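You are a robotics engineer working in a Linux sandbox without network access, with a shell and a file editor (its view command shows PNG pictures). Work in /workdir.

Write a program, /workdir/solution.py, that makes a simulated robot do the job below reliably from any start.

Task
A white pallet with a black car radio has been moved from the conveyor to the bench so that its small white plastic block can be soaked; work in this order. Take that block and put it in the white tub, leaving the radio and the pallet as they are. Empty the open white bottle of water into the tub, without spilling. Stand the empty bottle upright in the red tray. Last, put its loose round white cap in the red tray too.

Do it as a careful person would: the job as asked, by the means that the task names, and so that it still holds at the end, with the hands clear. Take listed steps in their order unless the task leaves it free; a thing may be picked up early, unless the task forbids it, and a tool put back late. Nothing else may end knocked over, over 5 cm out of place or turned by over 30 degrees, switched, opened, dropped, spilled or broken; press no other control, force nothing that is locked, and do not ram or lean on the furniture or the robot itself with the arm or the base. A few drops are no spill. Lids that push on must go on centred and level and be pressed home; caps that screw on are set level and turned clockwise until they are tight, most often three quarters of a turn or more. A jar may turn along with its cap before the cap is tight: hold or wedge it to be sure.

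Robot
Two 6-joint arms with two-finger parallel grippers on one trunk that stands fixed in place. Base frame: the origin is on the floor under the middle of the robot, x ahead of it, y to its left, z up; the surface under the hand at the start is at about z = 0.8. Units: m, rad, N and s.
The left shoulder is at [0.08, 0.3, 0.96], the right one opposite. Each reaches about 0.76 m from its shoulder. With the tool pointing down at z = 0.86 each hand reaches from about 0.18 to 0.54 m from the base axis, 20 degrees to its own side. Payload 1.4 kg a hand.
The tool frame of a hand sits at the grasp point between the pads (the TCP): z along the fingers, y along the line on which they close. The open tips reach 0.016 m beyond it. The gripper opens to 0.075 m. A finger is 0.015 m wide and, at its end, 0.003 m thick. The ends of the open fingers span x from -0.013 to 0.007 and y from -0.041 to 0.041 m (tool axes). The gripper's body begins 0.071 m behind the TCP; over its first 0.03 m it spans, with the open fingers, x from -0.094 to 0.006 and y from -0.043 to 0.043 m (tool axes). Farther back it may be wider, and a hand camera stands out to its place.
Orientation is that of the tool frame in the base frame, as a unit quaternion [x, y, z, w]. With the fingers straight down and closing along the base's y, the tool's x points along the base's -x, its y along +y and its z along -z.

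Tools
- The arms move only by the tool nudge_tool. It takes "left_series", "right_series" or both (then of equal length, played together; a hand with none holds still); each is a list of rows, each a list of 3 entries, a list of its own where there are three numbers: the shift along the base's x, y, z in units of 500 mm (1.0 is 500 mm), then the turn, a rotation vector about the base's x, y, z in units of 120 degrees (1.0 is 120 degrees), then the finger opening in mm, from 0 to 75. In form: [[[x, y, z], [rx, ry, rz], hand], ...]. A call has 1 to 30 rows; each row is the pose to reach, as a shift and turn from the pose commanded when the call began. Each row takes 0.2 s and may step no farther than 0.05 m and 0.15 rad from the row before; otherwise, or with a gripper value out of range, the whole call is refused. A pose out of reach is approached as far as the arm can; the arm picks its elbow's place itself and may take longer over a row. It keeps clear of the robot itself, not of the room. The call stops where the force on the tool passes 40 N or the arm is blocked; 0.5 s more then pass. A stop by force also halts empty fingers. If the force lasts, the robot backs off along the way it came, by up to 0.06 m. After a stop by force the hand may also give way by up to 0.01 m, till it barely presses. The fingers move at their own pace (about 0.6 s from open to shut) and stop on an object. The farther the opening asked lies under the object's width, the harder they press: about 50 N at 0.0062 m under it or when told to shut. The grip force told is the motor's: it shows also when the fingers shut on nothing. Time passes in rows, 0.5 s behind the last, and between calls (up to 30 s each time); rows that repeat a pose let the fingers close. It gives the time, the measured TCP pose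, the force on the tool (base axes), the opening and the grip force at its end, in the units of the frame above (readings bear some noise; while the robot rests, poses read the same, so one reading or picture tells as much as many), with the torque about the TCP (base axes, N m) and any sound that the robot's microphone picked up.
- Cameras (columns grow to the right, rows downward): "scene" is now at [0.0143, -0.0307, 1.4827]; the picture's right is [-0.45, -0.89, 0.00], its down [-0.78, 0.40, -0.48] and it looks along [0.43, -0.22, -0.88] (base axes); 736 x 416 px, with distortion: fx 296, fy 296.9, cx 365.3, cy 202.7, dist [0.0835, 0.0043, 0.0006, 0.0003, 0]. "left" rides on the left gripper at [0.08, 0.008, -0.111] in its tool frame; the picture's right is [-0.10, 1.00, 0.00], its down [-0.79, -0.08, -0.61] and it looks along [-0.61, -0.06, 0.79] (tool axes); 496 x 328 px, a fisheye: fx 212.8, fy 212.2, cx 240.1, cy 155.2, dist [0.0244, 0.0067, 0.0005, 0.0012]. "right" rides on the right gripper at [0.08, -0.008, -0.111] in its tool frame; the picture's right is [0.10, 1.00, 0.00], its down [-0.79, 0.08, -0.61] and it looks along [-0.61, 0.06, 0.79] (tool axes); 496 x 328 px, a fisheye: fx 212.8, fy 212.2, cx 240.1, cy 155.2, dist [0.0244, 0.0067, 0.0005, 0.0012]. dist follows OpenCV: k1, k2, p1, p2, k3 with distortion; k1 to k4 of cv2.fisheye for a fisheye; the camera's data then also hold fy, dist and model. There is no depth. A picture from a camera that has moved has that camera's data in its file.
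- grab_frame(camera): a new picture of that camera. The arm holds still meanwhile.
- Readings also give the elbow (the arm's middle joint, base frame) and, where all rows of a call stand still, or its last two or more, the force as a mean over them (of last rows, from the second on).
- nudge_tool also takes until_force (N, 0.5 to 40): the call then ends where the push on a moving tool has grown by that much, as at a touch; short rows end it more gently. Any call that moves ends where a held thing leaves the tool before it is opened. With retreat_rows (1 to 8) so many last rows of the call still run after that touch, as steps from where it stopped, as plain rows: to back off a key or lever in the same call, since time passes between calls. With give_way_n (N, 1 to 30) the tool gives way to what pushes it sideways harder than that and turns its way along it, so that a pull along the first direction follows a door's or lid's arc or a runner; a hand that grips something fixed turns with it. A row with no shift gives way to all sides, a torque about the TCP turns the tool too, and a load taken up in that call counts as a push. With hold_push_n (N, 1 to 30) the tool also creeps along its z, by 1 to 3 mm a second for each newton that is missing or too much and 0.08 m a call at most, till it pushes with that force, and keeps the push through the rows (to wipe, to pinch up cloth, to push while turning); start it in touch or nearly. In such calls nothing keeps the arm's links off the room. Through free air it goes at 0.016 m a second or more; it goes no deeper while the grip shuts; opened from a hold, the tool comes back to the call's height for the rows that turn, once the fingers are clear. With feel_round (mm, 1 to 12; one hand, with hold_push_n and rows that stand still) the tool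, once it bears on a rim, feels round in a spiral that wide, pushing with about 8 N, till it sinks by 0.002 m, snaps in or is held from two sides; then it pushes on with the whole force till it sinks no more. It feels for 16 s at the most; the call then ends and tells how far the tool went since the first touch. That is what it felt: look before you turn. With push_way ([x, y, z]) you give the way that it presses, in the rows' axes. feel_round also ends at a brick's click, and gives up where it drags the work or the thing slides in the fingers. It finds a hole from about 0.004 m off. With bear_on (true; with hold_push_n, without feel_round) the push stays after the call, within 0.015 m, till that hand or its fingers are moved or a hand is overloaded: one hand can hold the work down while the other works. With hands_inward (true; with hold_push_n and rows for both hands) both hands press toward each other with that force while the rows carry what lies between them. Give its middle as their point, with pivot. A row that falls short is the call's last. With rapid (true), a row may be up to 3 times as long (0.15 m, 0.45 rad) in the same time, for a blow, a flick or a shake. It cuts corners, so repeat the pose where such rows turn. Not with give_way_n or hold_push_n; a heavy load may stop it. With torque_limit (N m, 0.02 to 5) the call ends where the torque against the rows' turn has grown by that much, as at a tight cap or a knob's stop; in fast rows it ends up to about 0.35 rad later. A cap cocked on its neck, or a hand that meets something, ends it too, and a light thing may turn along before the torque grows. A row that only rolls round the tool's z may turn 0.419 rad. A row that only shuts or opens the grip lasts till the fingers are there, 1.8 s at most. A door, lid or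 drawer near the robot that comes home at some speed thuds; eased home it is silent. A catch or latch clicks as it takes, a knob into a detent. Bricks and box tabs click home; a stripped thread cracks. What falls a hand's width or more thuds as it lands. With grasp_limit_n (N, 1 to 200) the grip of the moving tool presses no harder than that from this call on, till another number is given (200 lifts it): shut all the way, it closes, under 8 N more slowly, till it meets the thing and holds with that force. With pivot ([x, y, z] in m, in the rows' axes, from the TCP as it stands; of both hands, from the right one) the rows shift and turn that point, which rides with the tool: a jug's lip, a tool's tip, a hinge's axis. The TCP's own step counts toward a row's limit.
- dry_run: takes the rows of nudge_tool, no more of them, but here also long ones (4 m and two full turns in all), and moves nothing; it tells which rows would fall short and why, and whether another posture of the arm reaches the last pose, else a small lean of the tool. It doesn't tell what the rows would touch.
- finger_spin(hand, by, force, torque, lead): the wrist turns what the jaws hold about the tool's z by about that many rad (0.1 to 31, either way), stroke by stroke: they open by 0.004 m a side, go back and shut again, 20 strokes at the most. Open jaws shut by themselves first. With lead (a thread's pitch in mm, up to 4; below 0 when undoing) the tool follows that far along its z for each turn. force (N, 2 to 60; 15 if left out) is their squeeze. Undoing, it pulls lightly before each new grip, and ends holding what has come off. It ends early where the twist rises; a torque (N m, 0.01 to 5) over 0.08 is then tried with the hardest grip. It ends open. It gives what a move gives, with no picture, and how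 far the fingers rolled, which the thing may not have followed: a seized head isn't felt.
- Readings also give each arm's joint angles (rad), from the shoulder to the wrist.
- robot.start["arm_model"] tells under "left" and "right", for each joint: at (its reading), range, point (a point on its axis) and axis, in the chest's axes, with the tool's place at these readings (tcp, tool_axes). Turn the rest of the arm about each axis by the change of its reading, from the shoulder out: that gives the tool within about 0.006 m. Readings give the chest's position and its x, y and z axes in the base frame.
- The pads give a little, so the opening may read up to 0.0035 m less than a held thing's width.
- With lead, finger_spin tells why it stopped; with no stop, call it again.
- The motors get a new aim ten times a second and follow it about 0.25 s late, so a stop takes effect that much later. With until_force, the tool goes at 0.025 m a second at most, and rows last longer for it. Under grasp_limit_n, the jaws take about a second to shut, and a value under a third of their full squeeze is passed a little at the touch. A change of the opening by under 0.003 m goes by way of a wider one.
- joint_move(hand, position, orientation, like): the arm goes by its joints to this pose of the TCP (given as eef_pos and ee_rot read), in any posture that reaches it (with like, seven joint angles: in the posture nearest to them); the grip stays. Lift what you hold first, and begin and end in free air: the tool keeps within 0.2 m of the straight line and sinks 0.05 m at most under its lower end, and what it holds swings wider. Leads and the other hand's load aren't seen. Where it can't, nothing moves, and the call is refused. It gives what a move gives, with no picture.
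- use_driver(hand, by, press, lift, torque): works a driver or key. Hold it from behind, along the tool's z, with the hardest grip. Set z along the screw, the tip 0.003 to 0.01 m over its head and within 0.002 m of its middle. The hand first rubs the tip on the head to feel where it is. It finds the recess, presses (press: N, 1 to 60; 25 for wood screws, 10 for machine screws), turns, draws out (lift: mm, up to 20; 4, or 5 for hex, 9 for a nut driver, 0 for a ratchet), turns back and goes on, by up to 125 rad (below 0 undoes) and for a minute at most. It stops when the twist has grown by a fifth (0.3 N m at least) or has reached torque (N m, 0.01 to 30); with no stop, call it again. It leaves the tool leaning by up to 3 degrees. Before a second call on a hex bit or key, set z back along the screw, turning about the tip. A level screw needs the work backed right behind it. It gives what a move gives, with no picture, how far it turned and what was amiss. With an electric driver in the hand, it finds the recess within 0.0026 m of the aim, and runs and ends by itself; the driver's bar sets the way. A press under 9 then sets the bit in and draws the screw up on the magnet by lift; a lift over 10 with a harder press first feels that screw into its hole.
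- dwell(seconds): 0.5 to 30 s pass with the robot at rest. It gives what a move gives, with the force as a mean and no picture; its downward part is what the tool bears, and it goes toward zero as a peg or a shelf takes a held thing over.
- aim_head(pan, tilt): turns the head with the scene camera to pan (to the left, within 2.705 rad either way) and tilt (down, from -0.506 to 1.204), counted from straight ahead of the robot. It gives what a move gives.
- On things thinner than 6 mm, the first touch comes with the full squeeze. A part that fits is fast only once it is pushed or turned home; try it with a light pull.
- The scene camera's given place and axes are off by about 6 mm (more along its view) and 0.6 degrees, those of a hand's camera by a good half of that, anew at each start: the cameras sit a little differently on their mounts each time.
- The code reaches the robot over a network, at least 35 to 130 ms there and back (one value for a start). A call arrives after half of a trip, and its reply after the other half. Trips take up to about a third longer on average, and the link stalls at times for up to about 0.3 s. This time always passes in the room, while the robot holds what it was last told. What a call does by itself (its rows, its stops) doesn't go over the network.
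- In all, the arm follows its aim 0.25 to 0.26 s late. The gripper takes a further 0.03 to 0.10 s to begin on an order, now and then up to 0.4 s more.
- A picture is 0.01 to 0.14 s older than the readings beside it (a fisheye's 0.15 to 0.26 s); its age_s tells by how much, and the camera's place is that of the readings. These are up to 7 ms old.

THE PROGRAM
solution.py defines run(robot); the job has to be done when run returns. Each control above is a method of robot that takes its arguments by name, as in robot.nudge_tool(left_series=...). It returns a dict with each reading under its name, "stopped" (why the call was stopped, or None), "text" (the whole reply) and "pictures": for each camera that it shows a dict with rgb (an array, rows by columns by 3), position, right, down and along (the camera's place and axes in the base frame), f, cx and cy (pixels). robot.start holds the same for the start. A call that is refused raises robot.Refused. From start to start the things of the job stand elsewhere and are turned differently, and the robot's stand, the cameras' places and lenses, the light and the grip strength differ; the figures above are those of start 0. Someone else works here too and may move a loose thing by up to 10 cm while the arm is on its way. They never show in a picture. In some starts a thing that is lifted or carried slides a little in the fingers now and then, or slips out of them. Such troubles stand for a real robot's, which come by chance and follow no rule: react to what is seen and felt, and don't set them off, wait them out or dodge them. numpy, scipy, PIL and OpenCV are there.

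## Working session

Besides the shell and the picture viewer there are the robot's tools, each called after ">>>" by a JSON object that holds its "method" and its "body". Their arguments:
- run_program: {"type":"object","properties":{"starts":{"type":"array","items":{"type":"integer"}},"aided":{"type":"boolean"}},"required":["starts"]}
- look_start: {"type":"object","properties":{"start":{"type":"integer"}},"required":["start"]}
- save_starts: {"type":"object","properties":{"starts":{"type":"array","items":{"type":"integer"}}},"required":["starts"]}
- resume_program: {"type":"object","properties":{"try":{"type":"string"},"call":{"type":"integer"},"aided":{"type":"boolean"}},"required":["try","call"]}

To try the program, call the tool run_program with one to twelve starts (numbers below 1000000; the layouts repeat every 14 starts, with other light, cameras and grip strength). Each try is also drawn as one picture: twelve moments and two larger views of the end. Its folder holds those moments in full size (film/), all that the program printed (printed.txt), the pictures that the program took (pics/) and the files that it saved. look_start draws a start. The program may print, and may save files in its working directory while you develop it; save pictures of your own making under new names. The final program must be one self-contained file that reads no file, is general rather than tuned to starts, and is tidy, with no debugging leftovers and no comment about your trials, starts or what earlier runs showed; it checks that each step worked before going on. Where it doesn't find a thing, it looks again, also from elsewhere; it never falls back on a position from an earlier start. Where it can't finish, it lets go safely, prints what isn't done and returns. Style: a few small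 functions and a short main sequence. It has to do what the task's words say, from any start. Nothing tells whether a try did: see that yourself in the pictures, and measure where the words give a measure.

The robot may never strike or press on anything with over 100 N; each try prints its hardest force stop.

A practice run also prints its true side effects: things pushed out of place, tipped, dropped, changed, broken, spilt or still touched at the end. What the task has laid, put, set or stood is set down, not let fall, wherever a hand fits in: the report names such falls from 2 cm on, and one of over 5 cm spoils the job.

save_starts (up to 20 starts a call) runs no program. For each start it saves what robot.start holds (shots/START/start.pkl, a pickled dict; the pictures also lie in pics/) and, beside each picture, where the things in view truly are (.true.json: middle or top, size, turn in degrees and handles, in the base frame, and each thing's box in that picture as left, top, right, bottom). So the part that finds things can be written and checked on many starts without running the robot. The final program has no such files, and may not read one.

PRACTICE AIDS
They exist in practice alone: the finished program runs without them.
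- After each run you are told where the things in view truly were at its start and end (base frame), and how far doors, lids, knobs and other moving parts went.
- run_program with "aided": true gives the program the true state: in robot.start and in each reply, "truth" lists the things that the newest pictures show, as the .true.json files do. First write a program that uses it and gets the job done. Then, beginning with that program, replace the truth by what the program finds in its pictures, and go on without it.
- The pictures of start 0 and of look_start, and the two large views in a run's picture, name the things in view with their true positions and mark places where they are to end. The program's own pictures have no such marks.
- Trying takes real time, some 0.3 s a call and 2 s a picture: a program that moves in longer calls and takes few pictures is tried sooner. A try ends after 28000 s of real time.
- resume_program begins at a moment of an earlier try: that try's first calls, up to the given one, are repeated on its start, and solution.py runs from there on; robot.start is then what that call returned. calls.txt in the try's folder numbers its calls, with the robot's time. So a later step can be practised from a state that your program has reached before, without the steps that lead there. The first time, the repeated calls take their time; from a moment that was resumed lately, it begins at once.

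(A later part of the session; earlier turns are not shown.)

```bash
cd /workdir; cat src/4_skills.py src/9_debug.py; cat build.py rep.py
```

```text
# ---------------------------------------------------------------- looking

def bench_views(robot, arms):
    """Pictures of the whole bench: from the head turned three ways, then from each empty hand."""
    for pan, tilt in ((0.0, 0.95), (0.35, 1.1), (-0.35, 0.8)):
        robot.aim_head(pan=pan, tilt=tilt)
        yield View(robot.grab_frame(camera="scene")["pictures"]["scene"])
    for arm in arms:
        if not arm.held:
            arm.move(Pose([0.36, 0.27 * arm.sign, 1.04], tool(-30.0 * arm.sign, 15.0)), rest=2)
            view = arm.view()
            arm.move(arm.parking)
            yield view


def survey(robot, scene, arms):
    """Map the bench anew, looking from elsewhere for as long as a thing is missing that should be in view."""
    debug('STATE', keep(scene, arms))
    names = [name for name in THINGS if all(arm.held != name for arm in arms)]
    needed = set(names) - scene.set_down
    things, first = {}, None
    scene.things = things
    for view in bench_views(robot, arms):
        log('survey', view.camera)
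        first = first or view
        for name in [name for name in names if name not in things]:
            if name in FLAT:
                scene.clutter = map_clutter(first.without(*(solid(other, things[other]) for other in things)))
            pose = search(view.without(*(solid(other, things[other]) for other in ROUND if other in things)), name, scene)
            if pose:
                things[name] = pose
                scene.shade = tub_shade(view, pose) if name == "tub" else scene.shade
        debug('survey', {n: (p.p[:2], round(p.yaw())) for n, p in things.items()}, 'shade', scene.shade)
        if needed <= things.keys():
            return
    raise Trouble("not to be seen: " + ", ".join(needed - things.keys()))


def locate(scene, arm, name, shifts, turns):
    """Fit a thing to a new picture from the hand. Gives the score, and the hand's pose on the map by that fit.
    The same picture tells whether what the hand holds has slid."""
    view, hand, thing = arm.view(), arm.pose(), scene.things[name]
    if arm.held:
        score, seen = refine(view, arm.held, (hand * arm.grip).shifted(-0.005 * UP), [0.012, 0.003, 0.016], [2, 12, 1])
        debug('held', round(score, 2), ((hand * arm.grip).inv() * seen).p * 1000, ((hand * arm.grip).inv() * seen).rot.as_rotvec(degrees=True))
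        arm.grip = hand.inv() * seen if score > 0.72 else arm.grip
        view = view.without(solid(arm.held, hand * arm.grip, 1.15))
    away = {other: np.linalg.norm(pose.p - view.position) for other, pose in scene.things.items()}
    in_front = [other for other in ("bottle", *BOXES) if other not in (name, arm.held) and away[other] < away[name] + 0.05]
    view = view.without(*(solid(other, scene.things[other], 1.1) for other in in_front))
    score, seen = refine(view, name, thing, shifts, turns)
    log('sight', view, arm, name, thing, seen, score)
    return score, thing * seen.inv() * hand


def sight(scene, arm, name, again=False):
    """Put the hand's place on the map right by a look at a thing; gives how far that moved it.
    A thing that the hand missed once, and that the head has found again since, is doubted less."""
    span, doubt = (0.04, 0.75) if name in scene.missed else (0.1, 1.0)
    shifts, turns, limit = ([0.015, 0.015, 0.012], [3, 3, 3], 0.02) if again else ([span, span, 0.02], [6, 6, 7], 0.045)
    score, hand = locate(scene, arm, name, shifts, turns)
    change = arm.distance(hand)
    debug('sight', name, round(score, 2), 'change', (hand.p - arm.pose().p) * 1000, 'offset', (hand.p - arm.reading().p) * 1000, 'twist', (arm.reading().rot.inv() * hand.rot).as_rotvec(degrees=True))
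    if score < doubt * THINGS[name].near_match or change > limit:
        scene.missed.add(name)
        raise Trouble(f"the {name} is not where it was")
    arm.correct(hand)
    return change


def glance(scene, arm, box):
    """A last check on a box that the held bottle may hide; it counts only if enough of the box shows."""
    score, hand = locate(scene, arm, box, [0.1, 0.1, 0.01], [3, 3, 7])
    debug('entry', round(score, 2), (hand.p - arm.pose().p) * 1000)
    if score > 0.8:
        if arm.distance(hand) > 0.045:
            raise Trouble(f"the {box} is not where it was")
        arm.correct(hand)


def close_in(scene, arm, name, stations):
    """Go through the stations, looking at a thing from each until the hand is where it should be."""
    travel(scene, arm, stations[0])
    for number, station in enumerate(stations):
        for look in range(3):
            arm.move(station, step=0.02, rest=1)
            if sight(scene, arm, name, again=number + look > 0) < 0.008:
                break
        else:
            raise Trouble(f"the {name} does not stay in one place")


# ---------------------------------------------------------------- handling

def take(scene, arm, name):
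    merit, goal, grip = plan_grasp(scene, arm, name)
    debug('take', name, arm.side, 'merit', round(merit, 3), 'heading', round((goal * grip).yaw()), 'lean', round(goal.lean()))
    if merit < -0.025:
        raise Trouble(f"there is no room to take the {name}")
    back = -goal.axis(2)
    if name == "bottle":
        nod = Pose(np.zeros(3), turn(0.0, goal.lean() - 45))
        stations = [goal.shifted(0.11 * back + 0.02 * UP) * nod, goal.shifted(0.065 * back), goal.shifted(0.03 * back)]
    else:
        stations = [goal.shifted(by * (back + UP)) for by in (0.042, 0.016)]
    arm.opening = OPENING[name]
    close_in(scene, arm, name, stations)
    arm.reach(goal, within=0.003 if name in FLAT else 0.006, at_most=0.012, step=0.01)
    log('final', arm.view(), arm, name, scene.things[name])
    arm.set_opening(0, grasp_limit_n=40)
    debug('closed', (arm.pose().p - goal.p) * 1000, arm.width())
    arm.held, arm.grip, arm.taken_at = name, arm.pose().inv() * goal * grip, goal
    arm.grip.p[1] = 0.0
    scene.set_down.discard(name)
    arm.check_hold()
    arm.reach(arm.pose().shifted((0.08 if name == "bottle" else 0.06) * UP), step=0.015)


def let_go(arm, name):
    """Open just enough and draw back: level from the bottle, straight up from a flat thing."""
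    arm.held = None
    arm.set_opening(75 if name == "bottle" else min(round(1000 * arm.width()) + 10, 75))
    log('released', arm.view(), arm)
    away = 0.03 * UP - 0.07 * arm.pose().axis(2) if name == "bottle" else 0.08 * UP
    arm.reach(arm.pose().shifted(away), step=0.015)


def set_down(arm, goal):
    """Lower the held thing in stages and let go. A hand that is held up first takes its push off again."""
    strain = np.zeros(3)
    for stage in (goal.shifted(above * UP) for above in (0.045, 0.02, 0.0)):
        arm.move(stage, step=0.01)
        strain += stage.p - arm.pose().p
        debug('stage', (arm.pose().p - stage.p) * 1000)
        log('stage', arm.view() if arm.held == 'bottle' else None, arm, 'tray', arm.scene.things['tray'])
        if arm.distance(stage) > 0.025:
            break
    short = arm.distance(goal)
    debug('foot', (arm.pose() * arm.grip).p, (arm.pose().p - goal.p) * 1000)
    if short > 0.008:
        arm.move(arm.pose().shifted(-strain), step=0.01)
    if short > (0.03 if arm.held in FLAT else 0.02):
        raise Trouble(f"the {arm.held} does not come down")
    let_go(arm, arm.held)


def transfer(scene, arms, name, box):
    """Set a flat thing down in a box, with the hand that has most room for it."""
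    arm = next((arm for arm in arms if arm.held), None) or max(arms, key=lambda arm: room_to_move(scene, arm, name, box))
    if not arm.held:
        take(scene, arm, name)
    merit, goal = plan_release(scene, arm, name, arm.grip, box)
    debug('release merit', round(merit, 3), 'heading', round((goal * arm.grip).yaw()), 'lean', round(goal.lean()))
    close_in(scene, arm, box, [goal.shifted(0.075 * UP)])
    too_low = BENCH + FLOOR + 0.002 - solid(name, goal * arm.grip)[:, 2].min()
    set_down(arm, goal.shifted(max(too_low, 0) * UP))
    scene.set_down.add(name)


def bring_bottle(scene, arms, box):
    """Get the bottle into the hand on the tray's side, and that hand's place right by a look at a box."""
    arm = next((arm for arm in arms if arm.held), arms[int(scene.things["tray"].p[1] < 0)])
    if not arm.held:
        take(scene, arm, "bottle")
    close_in(scene, arm, box, [plan_look(scene, arm, box)])
    return arm


def pour(scene, arms):
    scene.dry_shade = scene.dry_shade or scene.shade
    arm = bring_bottle(scene, arms, "tub")
    poses = plan_pour(scene, arm)
    travel(scene, arm, poses[0])
    glance(scene, arm, "tub")
    arm.reach(poses[0], within=0.008, at_most=0.02)
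    way_back = [poses[0]]
    try:
        for pose in poses[1:]:
            arm.move(pose, step=0.01, angle=0.025)
            way_back.insert(0, pose)
            log('pouring', arm.robot.grab_frame(camera="scene")["pictures"]["scene"] if len(way_back) in (5, 10) else None, arm)
        arm.robot.dwell(seconds=3)
        scene.pours += 1
    finally:
        arm.move(*way_back, angle=0.08)


def stand(scene, arms):
    arm = bring_bottle(scene, arms, "tray")
    goal = plan_stand(scene, arms, arm)
    travel(scene, arm, goal.shifted(0.085 * UP - 0.07 * goal.axis(2) * [1, 1, 0]))
    log('back', arm.view(), arm, 'tray', scene.things['tray'])
    arm.reach(goal.shifted(0.075 * UP), step=0.012)
    log('hover', arm.view(), arm, 'tray', scene.things['tray'])
    set_down(arm, goal)


def park(scene, arm, name, troubled):
    """Take a hand out of the head's view; after trouble it first gets clear of whatever it is at."""
    if arm.distance(arm.parking) > 0.07:
        if troubled and arm.held:
            arm.reach(arm.pose().shifted(0.05 * UP), step=0.015)
        elif troubled:
            let_go(arm, name)
        travel(scene, arm, arm.parking)


def put_back(scene, arm):
    if arm.held:
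        name = arm.held
        travel(scene, arm, arm.taken_at.shifted(0.08 * UP))
        set_down(arm, arm.taken_at)
        park(scene, arm, name, False)


# ---------------------------------------------------------------- the job

class Step(NamedTuple):
    words: str
    thing: str
    action: Callable
    done: Callable


def succeeds(robot, action, *arguments):
    try:
        action(*arguments)
        return True
    except (Trouble, robot.Refused) as trouble:
        print(trouble)
        debug('TROUBLE', trouble)
        return False


def work_through(robot, scene, arms, steps):
    """Work on the first of the steps and look at the bench, over and over; a step seen to be done is struck off."""
    for tries_left in range(12, -1, -1):
        if not succeeds(robot, survey, robot, scene, arms):
            continue
        while steps and steps[0].done():
            steps.pop(0)
        if not steps or not tries_left:
            return
        troubled = not succeeds(robot, steps[0].action)
        for arm in arms:
            for wary in (troubled, True):
                if succeeds(robot, park, scene, arm, steps[0].thing, wary):
                    break


def run(robot):
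    scene = Scene()
    arms = [Arm(robot, scene, side) for side in ("left", "right")]
    debug('RESUME', restore(scene, arms))
    steps = [
        Step("put the block in the tub", "block", lambda: transfer(scene, arms, "block", "tub"),
             lambda: scene.inside("block", "tub")),
        Step("empty the bottle into the tub", "bottle", lambda: pour(scene, arms),
             lambda: scene.watered() or scene.pours == 2),
        Step("stand the bottle in the tray", "bottle", lambda: stand(scene, arms),
             lambda: scene.inside("bottle", "tray")),
        Step("put the cap in the tray", "cap", lambda: transfer(scene, arms, "cap", "tray"),
             lambda: scene.inside("cap", "tray")),
    ]
    for arm in arms:
        if arm.distance(arm.parking) > 0.07:
            succeeds(robot, arm.move, Pose(arm.pose().p + 0.1 * UP, tool(0.0, 15.0)), arm.parking)
    work_through(robot, scene, arms, steps)
    for arm in arms:
        succeeds(robot, put_back, scene, arm)
    if steps:
        print("Not done:", "; ".join(step.words for step in steps))
    else:
        print("Done." if scene.watered() else "Done, but the tub does not look wet.")


import pickle
np.set_printoptions(precision=3,suppress=True,linewidth=200)
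LOG=[]; RAW={}; CLOCK=[0]
NAMES={'small white edge block':'block','sponge tub':'tub','rinse water bottle':'bottle','lid':'cap','reject tray':'tray'}
DBG=open('debug.txt','w')
def debug(*a): print('  [%.1f]'%CLOCK[0],*[x.round(1) if isinstance(x,np.ndarray) and abs(x).max()>1.5 else x for x in a],file=DBG,flush=True)
def pk(p): return None if p is None else (p.p,p.rot.as_quat())
def log(tag,pic,arm=None,name=None,expected=None,seen=None,score=None):
    if pic is None: return
    clear=None
    if isinstance(pic,View): clear=pic.clear>0; pic={**pic.camera,'position':pic.position,'right':pic.axes[:,0],'down':pic.axes[:,1],'along':pic.axes[:,2]}
    LOG.append(dict(tag=tag,pic=pic,clear=clear,score=score,name=name,clock=CLOCK[0],expected=pk(expected),seen=pk(seen),truth=dict(RAW),side=arm and arm.side,hand=arm and pk(arm.pose()),reading=arm and pk(arm.reading()),width=arm and arm.width(),held=arm and arm.held,grip=arm and pk(arm.grip)))
class Spy:
    def __init__(s,robot): s.robot=robot; s.start=robot.start; s.Refused=robot.Refused; s.note(robot.start)
    def note(s,r):
        CLOCK[0]=r.get('clock',CLOCK[0])
        for t in r.get('truth',[]):
            if t['name'] in NAMES and 'centre' in t:
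                n=NAMES[t['name']]; old=RAW.get(n); RAW[n]=t
                if old and np.linalg.norm(np.subtract(old['centre'],t['centre']))>.004 and t['foot_top_z'][0]<.81 and old['foot_top_z'][0]<.81: debug('TRUTH',n,old['centre'],'->',t['centre'],t['tilt'])
    def __getattr__(s,k):
        def call(**kw):
            r=getattr(s.robot,k)(**kw); s.note(r); CALLS[0]+=1
            extra=[l for l in r['text'].split('\n') if not l.startswith(('clock','left_','right_','chest','head','taken','left joints','right joints'))]
            if extra and k!='dry_run': debug(k,extra)
            return r
        return call
CALLS=[0]; STATES={}; RESUME=None
def keep(scene,arms):
    enc=lambda v:('pose',pk(v)) if isinstance(v,Pose) else ('raw',v)
    STATES[CALLS[0]]=pickle.dumps([{k:v for k,v in vars(scene).items() if k not in('things','clutter')}]+[{k:enc(v) for k,v in vars(a).items() if k not in('robot','scene','reply')} for a in arms])
    pickle.dump(STATES,open('states.pkl','wb')); return CALLS[0]
def restore(scene,arms):
    if RESUME:
        s,*rest=pickle.loads(RESUME); vars(scene).update(s)
        for a,d in zip(arms,rest): vars(a).update({k:Pose(v[0],Rot.from_quat(v[1])) if t=='pose' else v for k,(t,v) in d.items()})
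_run=run
def run(robot):
    try: _run(Spy(robot))
    finally: pickle.dump(LOG,open('log.pkl','wb'))
import sys,re
parts=[open(f'/workdir/src/{n}.py').read().strip('\n') for n in ('1_head','2_see','3_arm','4_skills')]
text='\n\n\n'.join(parts)+'\n'
if sys.argv[1]=='dev': text+=open('/workdir/src/9_debug.py').read()
else: text=''.join(l for l in text.splitlines(True) if not re.match(r'\s*(debug|log)\(',l))
if len(sys.argv)>2: text+=open(sys.argv[2]).read()
open('/workdir/solution.py','w').write(text); compile(text,'solution.py','exec'); print(len(text.splitlines()),'lines')
import sys,glob,re
for d in sorted(glob.glob('/workdir/runs/'+sys.argv[1]),key=lambda d:int(d.split('start')[-1])):
    T=open(d+'/debug.txt').read().split('\n'); o=[]
    for l in T:
        t=re.match(r'\s*\[([\d.]+)\] (.*)',l)
        if not t: continue
        c,m=t.groups(); w=m.split(); n=lambda s:[float(x) for x in re.findall(r'-?\d+\.?\d*(?:e-?\d+)?',s)]
        if w[0]=='take': o.append(f'\n  {c} take {w[1]} {w[2][0]} m{w[4]} h{w[6]} l{w[8]}')
        elif w[0]=='sight': o.append(f"{w[1][:3]}{w[2]}/{sum(x*x for x in n(m.split('change')[1])[:3])**.5:.0f}")
        elif w[0]=='held': o.append(f"(h{w[1]}/{n(m)[3]:.0f})")
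        elif w[0]=='closed': o.append('cl%.0f,%.0f,%.0f w%.1f'%(*n(m)[:3],1000*n(m)[3]))
        elif w[0]=='release': o.append(f'rel m{w[2]} h{w[4]} l{w[6]}')
        elif w[0]=='foot': o.append('foot%.0f,%.0f,%.0f'%tuple(n(m)[3:6]))
        elif w[0]=='entry': o.append(f"entry{w[1]}/{sum(x*x for x in n(m)[1:4])**.5:.0f}")
        elif w[0]=='pour': o.append(f'pour c{n(m)[-1]:.2f}')
        elif w[0]=='travel' and n(m)[1]<.012: o.append(f'T{n(m)[1]:.3f}')
        elif w[0]=='TROUBLE': o.append(f'**{c} {m[8:]}**')
        elif w[0]=='TRUTH': a=n(m); o.append(f'<{w[1]} moved {1000*(a[3]-a[0]):.0f},{1000*(a[4]-a[1]):.0f},{1000*(a[5]-a[2]):.0f} t{a[6]:.0f}>')
        elif w[0]=='survey': s='s%.2f'%float(m.split('shade')[1]); o.append(s) if not o or o[-1]!=s else 0
        elif w[0] in('nudge_tool','dwell','aim_head'): o.append('{'+c+' '+m[12:110]+'}')
    print(d.split('/')[-1],' '.join(o))
```

```bash
cd /workdir; python3 build.py dev; ls runs | tail -12
```

```text
951 lines
008_start11
009_start11
010_start0
010_start11
010_start15
010_start17
011_start16
011_start17
011_start18
011_start19
011_start20
011_start21
```

>>> {"method": "run_program", "body": {"starts": [22,23,24,26,27,30,34], "aided": true}}

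```text
start 22: the program ran to its end; ended at 269 s after 158 calls; force stops 1, the hardest at 40 N; side effects: none; picture: runs/012_start22/film.png
truly, at the start (base frame, m): small white edge block middle [0.522, 0.242, 0.809], turned -90.0 degrees; sponge tub middle [0.57, 0.02, 0.82], turned 0.0 degrees; rinse water bottle middle [0.621, -0.072, 0.874], turned 172.0 degrees; reject tray top [0.509, -0.214, 0.804], turned 105.0 degrees; lid middle [0.45, 0.11, 0.808], turned -90.0 degrees; reject tray middle [0.509, -0.214, 0.827], turned 105.0 degrees; radio back key middle [0.571, 0.276, 0.844], slid to -0.0 (shut 0.0, open 0.001); radio lower left soft key middle [0.577, 0.311, 0.881], slid to -0.0 (shut 0.0, open 0.001); radio volume knob middle [0.57, 0.348, 0.855], turned to 0.0 degrees (shut 0.0, open 270.0); radio upper left soft key middle [0.58, 0.311, 0.902], slid to -0.0 (shut 0.0, open 0.001); radio seek key middle [0.57, 0.25, 0.844], slid to -0.0 (shut 0.0, open 0.001); radio test key middle [0.58, 0.337, 0.888], slid to -0.0 (shut 0.0, open 0.001); radio disc key middle [0.582, 0.337, 0.904], slid to -0.0 (shut 0.0, open 0.001); radio mute key middle [0.582, 0.356, 0.888], slid to -0.0 (shut 0.0, open 0.001); radio tone key middle [0.571, 0.224, 0.844], slid to -0.0 (shut 0.0, open 0.001); radio am key middle [0.584, 0.337, 0.92], slid to -0.0 (shut 0.0, open 0.001)
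truly, at the end (base frame, m): small white edge block middle [0.583, 0.016, 0.813], turned -157.0 degrees; sponge tub middle [0.567, 0.018, 0.82], turned 0.0 degrees; rinse water bottle middle [0.542, -0.199, 0.878], turned 153.0 degrees; reject tray top [0.509, -0.214, 0.804], turned 105.0 degrees; lid middle [0.485, -0.222, 0.812], turned -123.0 degrees; reject tray middle [0.509, -0.214, 0.827], turned 105.0 degrees; radio fm key middle [0.586, 0.356, 0.92], slid to -0.0 (shut 0.0, open 0.001); radio power key middle [0.588, 0.346, 0.936], slid to -0.0 (shut 0.0, open 0.001); radio aux key middle [0.584, 0.356, 0.904], slid to -0.0 (shut 0.0, open 0.001); radio mute key middle [0.582, 0.356, 0.888], slid to -0.0 (shut 0.0, open 0.001); radio am key middle [0.584, 0.337, 0.92], slid to -0.0 (shut 0.0, open 0.001); radio disc key middle [0.582, 0.337, 0.904], slid to -0.0 (shut 0.0, open 0.001); radio test key middle [0.58, 0.337, 0.888], slid to -0.0 (shut 0.0, open 0.001); radio volume knob middle [0.571, 0.348, 0.855], turned to 0.0 degrees (shut 0.0, open 270.0); radio upper left soft key middle [0.58, 0.311, 0.902], slid to -0.0 (shut 0.0, open 0.001); radio lower left soft key middle [0.577, 0.311, 0.881], slid to -0.0 (shut 0.0, open 0.001)
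truly, parts that move: radio back key slides from 0 (shut) to 1 (open) mm: -0 at the start, -0 to -0 on the way, -0 at the end; radio lower left soft key slides from 0 (shut) to 1 (open) mm: -0 at the start, -0 to -0 on the way, -0 at the end; radio volume knob turns from 0 (shut) to 270 (open) degrees: 0 at the start, 0 to 0 on the way, 0 at the end; radio upper left soft key slides from 0 (shut) to 1 (open) mm: -0 at the start, -0 to -0 on the way, -0 at the end; radio seek key slides from 0 (shut) to 1 (open) mm: -0 at the start, -0 to -0 on the way, -0 at the end; radio test key slides from 0 (shut) to 1 (open) mm: -0 at the start, -0 to -0 on the way, -0 at the end; radio disc key slides from 0 (shut) to 1 (open) mm: -0 at the start, -0 to -0 on the way, -0 at the end; radio mute key slides from 0 (shut) to 1 (open) mm: -0 at the start, -0 to -0 on the way, -0 at the end
the left arm was stopped: stopped in row 4 (left hand): the force on the tool passed its limit at 40 N (the readings are from after the stop); the commanded pose is now the measured one
Done.

start 23: the program ran to its end; ended at 242 s after 147 calls; force stops 0; side effects: none; picture: runs/012_start23/film.png
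truly, at the start (base frame, m): small white edge block middle [0.522, 0.142, 0.809], turned -90.0 degrees; sponge tub middle [0.525, -0.126, 0.82], turned -106.0 degrees; rinse water bottle middle [0.718, -0.09, 0.874], turned -176.0 degrees; reject tray top [0.459, -0.317, 0.804], turned 143.0 degrees; lid middle [0.45, 0.01, 0.808], turned -90.0 degrees; reject tray middle [0.459, -0.317, 0.827], turned 143.0 degrees; radio volume knob middle [0.57, 0.248, 0.855], turned to 0.0 degrees (shut 0.0, open 270.0); radio mute key middle [0.582, 0.256, 0.888], slid to -0.0 (shut 0.0, open 0.001); radio aux key middle [0.584, 0.256, 0.904], slid to -0.0 (shut 0.0, open 0.001); radio test key middle [0.58, 0.237, 0.888], slid to -0.0 (shut 0.0, open 0.001); radio disc key middle [0.582, 0.237, 0.904], slid to -0.0 (shut 0.0, open 0.001); radio fm key middle [0.586, 0.256, 0.92], slid to -0.0 (shut 0.0, open 0.001); radio am key middle [0.584, 0.237, 0.92], slid to -0.0 (shut 0.0, open 0.001); radio lower left soft key middle [0.577, 0.211, 0.881], slid to -0.0 (shut 0.0, open 0.001); radio upper left soft key middle [0.58, 0.211, 0.902], slid to -0.0 (shut 0.0, open 0.001); radio power key middle [0.588, 0.246, 0.936], slid to -0.0 (shut 0.0, open 0.001)
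truly, at the end (base frame, m): sponge tub middle [0.525, -0.126, 0.82], turned -106.0 degrees; rinse water bottle middle [0.503, -0.294, 0.878], turned 101.0 degrees; reject tray top [0.459, -0.317, 0.804], turned 143.0 degrees; lid middle [0.465, -0.336, 0.812], turned -33.0 degrees; reject tray middle [0.459, -0.317, 0.827], turned 143.0 degrees; blue print button middle [0.484, 0.68, 0.877], slid to -0.0 (shut 0.0, open 0.002); label printer middle [0.526, 0.71, 0.839], turned -90.0 degrees; printer lid middle [0.56, 0.71, 0.882], turned to -0.0 degrees (shut 0.0, open 110.0); marker pen middle [0.455, 0.835, 0.809], turned -20.0 degrees; radio fm key middle [0.586, 0.256, 0.92], slid to -0.0 (shut 0.0, open 0.001); radio power key middle [0.588, 0.246, 0.936], slid to -0.0 (shut 0.0, open 0.001); radio aux key middle [0.584, 0.256, 0.904], slid to -0.0 (shut 0.0, open 0.001); radio mute key middle [0.582, 0.256, 0.888], slid to -0.0 (shut 0.0, open 0.001); sponge middle [0.68, 0.515, 0.816]; radio am key middle [0.584, 0.237, 0.92], slid to -0.0 (shut 0.0, open 0.001)
truly, parts that move: radio volume knob turns from 0 (shut) to 270 (open) degrees: 0 at the start, 0 to 0 on the way, 0 at the end; radio mute key slides from 0 (shut) to 1 (open) mm: -0 at the start, -0 to -0 on the way, -0 at the end; radio aux key slides from 0 (shut) to 1 (open) mm: -0 at the start, -0 to -0 on the way, -0 at the end; radio test key slides from 0 (shut) to 1 (open) mm: -0 at the start, -0 to -0 on the way, -0 at the end; radio disc key slides from 0 (shut) to 1 (open) mm: -0 at the start, -0 to -0 on the way, -0 at the end; radio fm key slides from 0 (shut) to 1 (open) mm: -0 at the start, -0 to -0 on the way, -0 at the end; radio am key slides from 0 (shut) to 1 (open) mm: -0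 at the start, -0 to -0 on the way, -0 at the end; radio lower left soft key slides from 0 (shut) to 1 (open) mm: -0 at the start, -0 to -0 on the way, -0 at the end
Done.

start 24: the program ran to its end; ended at 238 s after 136 calls; force stops 0; side effects: none; picture: runs/012_start24/film.png
truly, at the start (base frame, m): small white edge block middle [0.472, 0.292, 0.809], turned -90.0 degrees; sponge tub middle [0.427, 0.07, 0.82], turned 4.0 degrees; rinse water bottle middle [0.678, 0.04, 0.874], turned 1.0 degrees; reject tray top [0.456, -0.181, 0.804], turned 105.0 degrees; lid middle [0.4, 0.16, 0.808], turned -90.0 degrees; reject tray middle [0.456, -0.181, 0.827], turned 105.0 degrees; electric screwdriver middle [0.617, -0.207, 0.831], turned -90.0 degrees; screwdriver direction slider middle [0.617, -0.17, 0.853], slid to 0.0 (shut 0.0, open 0.009); radio volume knob middle [0.52, 0.398, 0.855], turned to 0.0 degrees (shut 0.0, open 270.0); radio mute key middle [0.532, 0.406, 0.888], slid to -0.0 (shut 0.0, open 0.001); radio aux key middle [0.534, 0.406, 0.904], slid to -0.0 (shut 0.0, open 0.001); radio fm key middle [0.536, 0.406, 0.92], slid to -0.0 (shut 0.0, open 0.001); radio test key middle [0.53, 0.387, 0.888], slid to -0.0 (shut 0.0, open 0.001); radio disc key middle [0.532, 0.387, 0.904], slid to -0.0 (shut 0.0, open 0.001); radio power key middle [0.538, 0.396, 0.936], slid to -0.0 (shut 0.0, open 0.001); radio am key middle [0.534, 0.387, 0.92], slid to -0.0 (shut 0.0, open 0.001)
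truly, at the end (base frame, m): sponge tub middle [0.427, 0.07, 0.82], turned 4.0 degrees; rinse water bottle middle [0.491, -0.172, 0.878], turned 19.0 degrees; reject tray top [0.45, -0.18, 0.804], turned 107.0 degrees; lid middle [0.418, -0.19, 0.812], turned -86.0 degrees; reject tray middle [0.45, -0.18, 0.827], turned 107.0 degrees; radio power key middle [0.538, 0.396, 0.936], slid to -0.0 (shut 0.0, open 0.001); radio fm key middle [0.536, 0.406, 0.92], slid to -0.0 (shut 0.0, open 0.001); radio aux key middle [0.534, 0.406, 0.904], slid to -0.0 (shut 0.0, open 0.001); radio am key middle [0.534, 0.387, 0.92], slid to -0.0 (shut 0.0, open 0.001); radio mute key middle [0.532, 0.406, 0.888], slid to -0.0 (shut 0.0, open 0.001); radio disc key middle [0.532, 0.387, 0.904], slid to -0.0 (shut 0.0, open 0.001); radio test key middle [0.53, 0.387, 0.888], slid to -0.0 (shut 0.0, open 0.001); radio volume knob middle [0.52, 0.398, 0.855], turned to 0.0 degrees (shut 0.0, open 270.0); radio upper left soft key middle [0.53, 0.361, 0.902], slid to -0.0 (shut 0.0, open 0.001); radio lower left soft key middle [0.527, 0.361, 0.881], slid to -0.0 (shut 0.0, open 0.001); radio back key middle [0.521, 0.326, 0.844], slid to -0.0 (shut 0.0, open 0.001)
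truly, parts that move: screwdriver direction slider slides from 0 (shut) to 9 (open) mm: 0 at the start, 0 to 0 on the way, 0 at the end; radio volume knob turns from 0 (shut) to 270 (open) degrees: 0 at the start, 0 to 0 on the way, 0 at the end; radio mute key slides from 0 (shut) to 1 (open) mm: -0 at the start, -0 to -0 on the way, -0 at the end; radio aux key slides from 0 (shut) to 1 (open) mm: -0 at the start, -0 to -0 on the way, -0 at the end; radio fm key slides from 0 (shut) to 1 (open) mm: -0 at the start, -0 to -0 on the way, -0 at the end; radio test key slides from 0 (shut) to 1 (open) mm: -0 at the start, -0 to -0 on the way, -0 at the end; radio disc key slides from 0 (shut) to 1 (open) mm: -0 at the start, -0 to -0 on the way, -0 at the end; radio power key slides from 0 (shut) to 1 (open) mm: -0 at the start, -0 to -0 on the way, -0 at the end
Done.

start 26: the program ran to its end; ended at 233 s after 143 calls; force stops 0; side effects: none; picture: runs/012_start26/film.png
truly, at the start (base frame, m): small white edge block middle [0.472, 0.192, 0.809], turned -90.0 degrees; sponge tub middle [0.494, -0.045, 0.82], turned 178.0 degrees; rinse water bottle middle [0.68, -0.056, 0.874], turned 162.0 degrees; reject tray top [0.413, -0.249, 0.804], turned -14.0 degrees; lid middle [0.4, 0.06, 0.808], turned -90.0 degrees; reject tray middle [0.413, -0.249, 0.827], turned -14.0 degrees; radio volume knob middle [0.52, 0.298, 0.855], turned to 0.0 degrees (shut 0.0, open 270.0); radio test key middle [0.53, 0.287, 0.888], slid to -0.0 (shut 0.0, open 0.001); radio lower left soft key middle [0.527, 0.261, 0.881], slid to -0.0 (shut 0.0, open 0.001); radio upper left soft key middle [0.53, 0.261, 0.902], slid to -0.0 (shut 0.0, open 0.001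); radio am key middle [0.534, 0.287, 0.92], slid to -0.0 (shut 0.0, open 0.001); radio fm key middle [0.536, 0.306, 0.92], slid to -0.0 (shut 0.0, open 0.001); radio back key middle [0.521, 0.226, 0.844], slid to -0.0 (shut 0.0, open 0.001); radio power key middle [0.538, 0.296, 0.936], slid to -0.0 (shut 0.0, open 0.001); radio seek key middle [0.52, 0.2, 0.844], slid to -0.0 (shut 0.0, open 0.001); radio tone key middle [0.521, 0.174, 0.844], slid to -0.0 (shut 0.0, open 0.001)
truly, at the end (base frame, m): small white edge block middle [0.501, -0.048, 0.813], turned -174.0 degrees; sponge tub middle [0.494, -0.045, 0.82], turned 178.0 degrees; rinse water bottle middle [0.425, -0.203, 0.878], turned 78.0 degrees; reject tray top [0.417, -0.248, 0.804], turned -14.0 degrees; lid middle [0.411, -0.266, 0.812], turned -6.0 degrees; reject tray middle [0.417, -0.248, 0.827], turned -14.0 degrees; printer lid middle [0.51, 0.76, 0.882], turned to -0.0 degrees (shut 0.0, open 110.0); label printer middle [0.476, 0.76, 0.839], turned -90.0 degrees; radio fm key middle [0.536, 0.306, 0.92], slid to -0.0 (shut 0.0, open 0.001); radio power key middle [0.538, 0.296, 0.936], slid to -0.0 (shut 0.0, open 0.001); radio aux key middle [0.534, 0.306, 0.904], slid to -0.0 (shut 0.0, open 0.001); radio mute key middle [0.532, 0.306, 0.888], slid to -0.0 (shut 0.0, open 0.001); radio am key middle [0.534, 0.287, 0.92], slid to -0.0 (shut 0.0, open 0.001); radio disc key middle [0.532, 0.287, 0.904], slid to -0.0 (shut 0.0, open 0.001); radio test key middle [0.53, 0.287, 0.888], slid to -0.0 (shut 0.0, open 0.001); radio volume knob middle [0.52, 0.298, 0.855], turned to 0.0 degrees (shut 0.0, open 270.0)
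truly, parts that move: radio volume knob turns from 0 (shut) to 270 (open) degrees: 0 at the start, 0 to 0 on the way, 0 at the end; radio test key slides from 0 (shut) to 1 (open) mm: -0 at the start, -0 to -0 on the way, -0 at the end; radio lower left soft key slides from 0 (shut) to 1 (open) mm: -0 at the start, -0 to -0 on the way, -0 at the end; radio upper left soft key slides from 0 (shut) to 1 (open) mm: -0 at the start, -0 to -0 on the way, -0 at the end; radio am key slides from 0 (shut) to 1 (open) mm: -0 at the start, -0 to -0 on the way, -0 at the end; radio fm key slides from 0 (shut) to 1 (open) mm: -0 at the start, -0 to -0 on the way, -0 at the end; radio back key slides from 0 (shut) to 1 (open) mm: -0 at the start, -0 to -0 on the way, -0 at the end; radio power key slides from 0 (shut) to 1 (open) mm: -0 at the start, -0 to -0 on the way, -0 at the end
Done.

start 27: the program ran to its end; ended at 243 s after 142 calls; force stops 0; side effects: none; picture: runs/012_start27/film.png
truly, at the start (base frame, m): small white edge block middle [0.522, 0.242, 0.809], turned -90.0 degrees; sponge tub middle [0.559, 0.018, 0.82], turned 7.0 degrees; rinse water bottle middle [0.62, -0.095, 0.874], turned 170.0 degrees; reject tray top [0.456, -0.195, 0.804], turned -43.0 degrees; lid middle [0.45, 0.11, 0.808], turned -90.0 degrees; reject tray middle [0.456, -0.195, 0.827], turned -43.0 degrees; radio lower left soft key middle [0.577, 0.311, 0.881], slid to -0.0 (shut 0.0, open 0.001); radio back key middle [0.571, 0.276, 0.844], slid to -0.0 (shut 0.0, open 0.001); radio volume knob middle [0.57, 0.348, 0.855], turned to 0.0 degrees (shut 0.0, open 270.0); radio upper left soft key middle [0.58, 0.311, 0.902], slid to -0.0 (shut 0.0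, open 0.001); radio test key middle [0.58, 0.337, 0.888], slid to -0.0 (shut 0.0, open 0.001); radio seek key middle [0.57, 0.25, 0.844], slid to -0.0 (shut 0.0, open 0.001); radio disc key middle [0.582, 0.337, 0.904], slid to -0.0 (shut 0.0, open 0.001); radio mute key middle [0.582, 0.356, 0.888], slid to -0.0 (shut 0.0, open 0.001); radio am key middle [0.584, 0.337, 0.92], slid to -0.0 (shut 0.0, open 0.001); radio aux key middle [0.584, 0.356, 0.904], slid to -0.0 (shut 0.0, open 0.001)
truly, at the end (base frame, m): small white edge block middle [0.57, 0.015, 0.813], turned -166.0 degrees; sponge tub middle [0.559, 0.018, 0.82], turned 7.0 degrees; rinse water bottle middle [0.486, -0.166, 0.878], turned -163.0 degrees; reject tray top [0.456, -0.195, 0.804], turned -43.0 degrees; lid middle [0.447, -0.215, 0.812], turned -99.0 degrees; reject tray middle [0.456, -0.195, 0.827], turned -43.0 degrees; radio fm key middle [0.586, 0.356, 0.92], slid to -0.0 (shut 0.0, open 0.001); radio power key middle [0.588, 0.346, 0.936], slid to -0.0 (shut 0.0, open 0.001); radio aux key middle [0.584, 0.356, 0.904], slid to -0.0 (shut 0.0, open 0.001); radio mute key middle [0.582, 0.356, 0.888], slid to -0.0 (shut 0.0, open 0.001); radio am key middle [0.584, 0.337, 0.92], slid to -0.0 (shut 0.0, open 0.001); radio disc key middle [0.582, 0.337, 0.904], slid to -0.0 (shut 0.0, open 0.001); radio test key middle [0.58, 0.337, 0.888], slid to -0.0 (shut 0.0, open 0.001); radio volume knob middle [0.571, 0.348, 0.855], turned to 0.0 degrees (shut 0.0, open 270.0); radio upper left soft key middle [0.58, 0.311, 0.902], slid to -0.0 (shut 0.0, open 0.001); radio lower left soft key middle [0.577, 0.311, 0.881], slid to -0.0 (shut 0.0, open 0.001)
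truly, parts that move: radio lower left soft key slides from 0 (shut) to 1 (open) mm: -0 at the start, -0 to -0 on the way, -0 at the end; radio back key slides from 0 (shut) to 1 (open) mm: -0 at the start, -0 to -0 on the way, -0 at the end; radio volume knob turns from 0 (shut) to 270 (open) degrees: 0 at the start, 0 to 0 on the way, 0 at the end; radio upper left soft key slides from 0 (shut) to 1 (open) mm: -0 at the start, -0 to -0 on the way, -0 at the end; radio test key slides from 0 (shut) to 1 (open) mm: -0 at the start, -0 to -0 on the way, -0 at the end; radio seek key slides from 0 (shut) to 1 (open) mm: -0 at the start, -0 to -0 on the way, -0 at the end; radio disc key slides from 0 (shut) to 1 (open) mm: -0 at the start, -0 to -0 on the way, -0 at the end; radio mute key slides from 0 (shut) to 1 (open) mm: -0 at the start, -0 to -0 on the way, -0 at the end
Done.

start 30: the program ran to its end; ended at 257 s after 149 calls; force stops 0; side effects: none; picture: runs/012_start30/film.png
truly, at the start (base frame, m): small white edge block middle [0.522, 0.242, 0.809], turned -90.0 degrees; sponge tub middle [0.459, 0.011, 0.82], turned -163.0 degrees; rinse water bottle middle [0.627, -0.091, 0.874], turned 90.0 degrees; reject tray top [0.434, -0.194, 0.804], turned 171.0 degrees; lid middle [0.45, 0.11, 0.808], turned -90.0 degrees; reject tray middle [0.434, -0.194, 0.827], turned 171.0 degrees; radio back key middle [0.571, 0.276, 0.844], slid to -0.0 (shut 0.0, open 0.001); radio lower left soft key middle [0.577, 0.311, 0.881], slid to -0.0 (shut 0.0, open 0.001); radio upper left soft key middle [0.58, 0.311, 0.902], slid to -0.0 (shut 0.0, open 0.001); radio seek key middle [0.57, 0.25, 0.844], slid to -0.0 (shut 0.0, open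 0.001); radio test key middle [0.58, 0.337, 0.888], slid to -0.0 (shut 0.0, open 0.001); radio disc key middle [0.582, 0.337, 0.904], slid to -0.0 (shut 0.0, open 0.001); radio mute key middle [0.582, 0.356, 0.888], slid to -0.0 (shut 0.0, open 0.001); radio am key middle [0.584, 0.337, 0.92], slid to -0.0 (shut 0.0, open 0.001); radio tone key middle [0.571, 0.224, 0.844], slid to -0.0 (shut 0.0, open 0.001); radio aux key middle [0.584, 0.356, 0.904], slid to -0.0 (shut 0.0, open 0.001)
truly, at the end (base frame, m): sponge tub middle [0.459, 0.011, 0.82], turned -163.0 degrees; rinse water bottle middle [0.444, -0.231, 0.878], turned 91.0 degrees; reject tray top [0.434, -0.194, 0.804], turned 171.0 degrees; lid middle [0.45, -0.165, 0.812], turned -90.0 degrees; reject tray middle [0.434, -0.194, 0.827], turned 171.0 degrees; blue print button middle [0.484, 0.78, 0.877], slid to -0.0 (shut 0.0, open 0.002); radio fm key middle [0.586, 0.356, 0.92], slid to -0.0 (shut 0.0, open 0.001); radio power key middle [0.588, 0.346, 0.936], slid to -0.0 (shut 0.0, open 0.001); radio aux key middle [0.584, 0.356, 0.904], slid to -0.0 (shut 0.0, open 0.001); radio am key middle [0.584, 0.337, 0.92], slid to -0.0 (shut 0.0, open 0.001); radio mute key middle [0.582, 0.356, 0.888], slid to -0.0 (shut 0.0, open 0.001); radio disc key middle [0.582, 0.337, 0.904], slid to -0.0 (shut 0.0, open 0.001); radio test key middle [0.58, 0.337, 0.888], slid to -0.0 (shut 0.0, open 0.001); radio volume knob middle [0.57, 0.348, 0.855], turned to 0.0 degrees (shut 0.0, open 270.0); radio upper left soft key middle [0.58, 0.311, 0.902], slid to -0.0 (shut 0.0, open 0.001); label printer middle [0.526, 0.81, 0.839], turned -90.0 degrees
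truly, parts that move: radio back key slides from 0 (shut) to 1 (open) mm: -0 at the start, -0 to -0 on the way, -0 at the end; radio lower left soft key slides from 0 (shut) to 1 (open) mm: -0 at the start, -0 to -0 on the way, -0 at the end; radio upper left soft key slides from 0 (shut) to 1 (open) mm: -0 at the start, -0 to -0 on the way, -0 at the end; radio seek key slides from 0 (shut) to 1 (open) mm: -0 at the start, -0 to -0 on the way, -0 at the end; radio test key slides from 0 (shut) to 1 (open) mm: -0 at the start, -0 to -0 on the way, -0 at the end; radio disc key slides from 0 (shut) to 1 (open) mm: -0 at the start, -0 to -0 on the way, -0 at the end; radio mute key slides from 0 (shut) to 1 (open) mm: -0 at the start, -0 to -0 on the way, -0 at the end; radio am key slides from 0 (shut) to 1 (open) mm: -0 at the start, -0 to -0 on the way, -0 at the end
Done.

start 34: the program ran to its end; ended at 269 s after 156 calls; force stops 0; side effects: none; picture: runs/012_start34/film.png
truly, at the start (base frame, m): small white edge block middle [0.472, 0.242, 0.809], turned -90.0 degrees; sponge tub middle [0.451, 0.009, 0.82], turned 163.0 degrees; rinse water bottle middle [0.652, 0.042, 0.874], turned 24.0 degrees; reject tray top [0.412, -0.176, 0.804], turned 121.0 degrees; lid middle [0.4, 0.11, 0.808], turned -90.0 degrees; reject tray middle [0.412, -0.176, 0.827], turned 121.0 degrees; radio back key middle [0.521, 0.276, 0.844], slid to -0.0 (shut 0.0, open 0.001); radio volume knob middle [0.52, 0.348, 0.855], turned to 0.0 degrees (shut 0.0, open 270.0); radio seek key middle [0.52, 0.25, 0.844], slid to -0.0 (shut 0.0, open 0.001); radio tone key middle [0.521, 0.224, 0.844], slid to -0.0 (shut 0.0, open 0.001); radio lower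 right soft key middle [0.527, 0.188, 0.881], slid to -0.0 (shut 0.0, open 0.001); radio upper right soft key middle [0.53, 0.188, 0.902], slid to -0.0 (shut 0.0, open 0.001); radio star key middle [0.529, 0.168, 0.882], slid to -0.0 (shut 0.0, open 0.001); radio number seven key middle [0.53, 0.168, 0.895], slid to -0.0 (shut 0.0, open 0.001); radio number four key middle [0.532, 0.168, 0.908], slid to -0.0 (shut 0.0, open 0.001); radio number one key middle [0.534, 0.168, 0.921], slid to -0.0 (shut 0.0, open 0.001)
truly, at the end (base frame, m): sponge tub middle [0.451, 0.009, 0.82], turned 163.0 degrees; rinse water bottle middle [0.406, -0.175, 0.878], turned 53.0 degrees; reject tray top [0.435, -0.152, 0.804], turned 115.0 degrees; lid middle [0.462, -0.128, 0.812], turned -63.0 degrees; reject tray middle [0.435, -0.152, 0.827], turned 115.0 degrees; radio fm key middle [0.536, 0.356, 0.92], slid to -0.0 (shut 0.0, open 0.001); radio power key middle [0.538, 0.346, 0.936], slid to -0.0 (shut 0.0, open 0.001); radio aux key middle [0.534, 0.356, 0.904], slid to -0.0 (shut 0.0, open 0.001); radio am key middle [0.534, 0.337, 0.92], slid to -0.0 (shut 0.0, open 0.001); radio mute key middle [0.532, 0.356, 0.888], slid to -0.0 (shut 0.0, open 0.001); radio disc key middle [0.532, 0.337, 0.904], slid to -0.0 (shut 0.0, open 0.001); radio test key middle [0.53, 0.337, 0.888], slid to -0.0 (shut 0.0, open 0.001); radio volume knob middle [0.52, 0.348, 0.855], turned to 0.0 degrees (shut 0.0, open 270.0); radio upper left soft key middle [0.53, 0.311, 0.902], slid to -0.0 (shut 0.0, open 0.001); radio lower left soft key middle [0.527, 0.311, 0.881], slid to -0.0 (shut 0.0, open 0.001); printer lid middle [0.51, 0.81, 0.882], turned to -0.0 degrees (shut 0.0, open 110.0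)
truly, parts that move: radio back key slides from 0 (shut) to 1 (open) mm: -0 at the start, -0 to -0 on the way, -0 at the end; radio volume knob turns from 0 (shut) to 270 (open) degrees: 0 at the start, 0 to 0 on the way, 0 at the end; radio seek key slides from 0 (shut) to 1 (open) mm: -0 at the start, -0 to -0 on the way, -0 at the end; radio tone key slides from 0 (shut) to 1 (open) mm: -0 at the start, -0 to -0 on the way, -0 at the end; radio lower right soft key slides from 0 (shut) to 1 (open) mm: -0 at the start, -0 to -0 on the way, -0 at the end; radio upper right soft key slides from 0 (shut) to 1 (open) mm: -0 at the start, -0 to -0 on the way, -0 at the end; radio star key slides from 0 (shut) to 1 (open) mm: -0 at the start, -0 to -0 on the way, -0 at the end; radio number seven key slides from 0 (shut) to 1 (open) mm: -0 at the start, -0 to -0 on the way, -0 at the end
the cap does not come down
Done.
```

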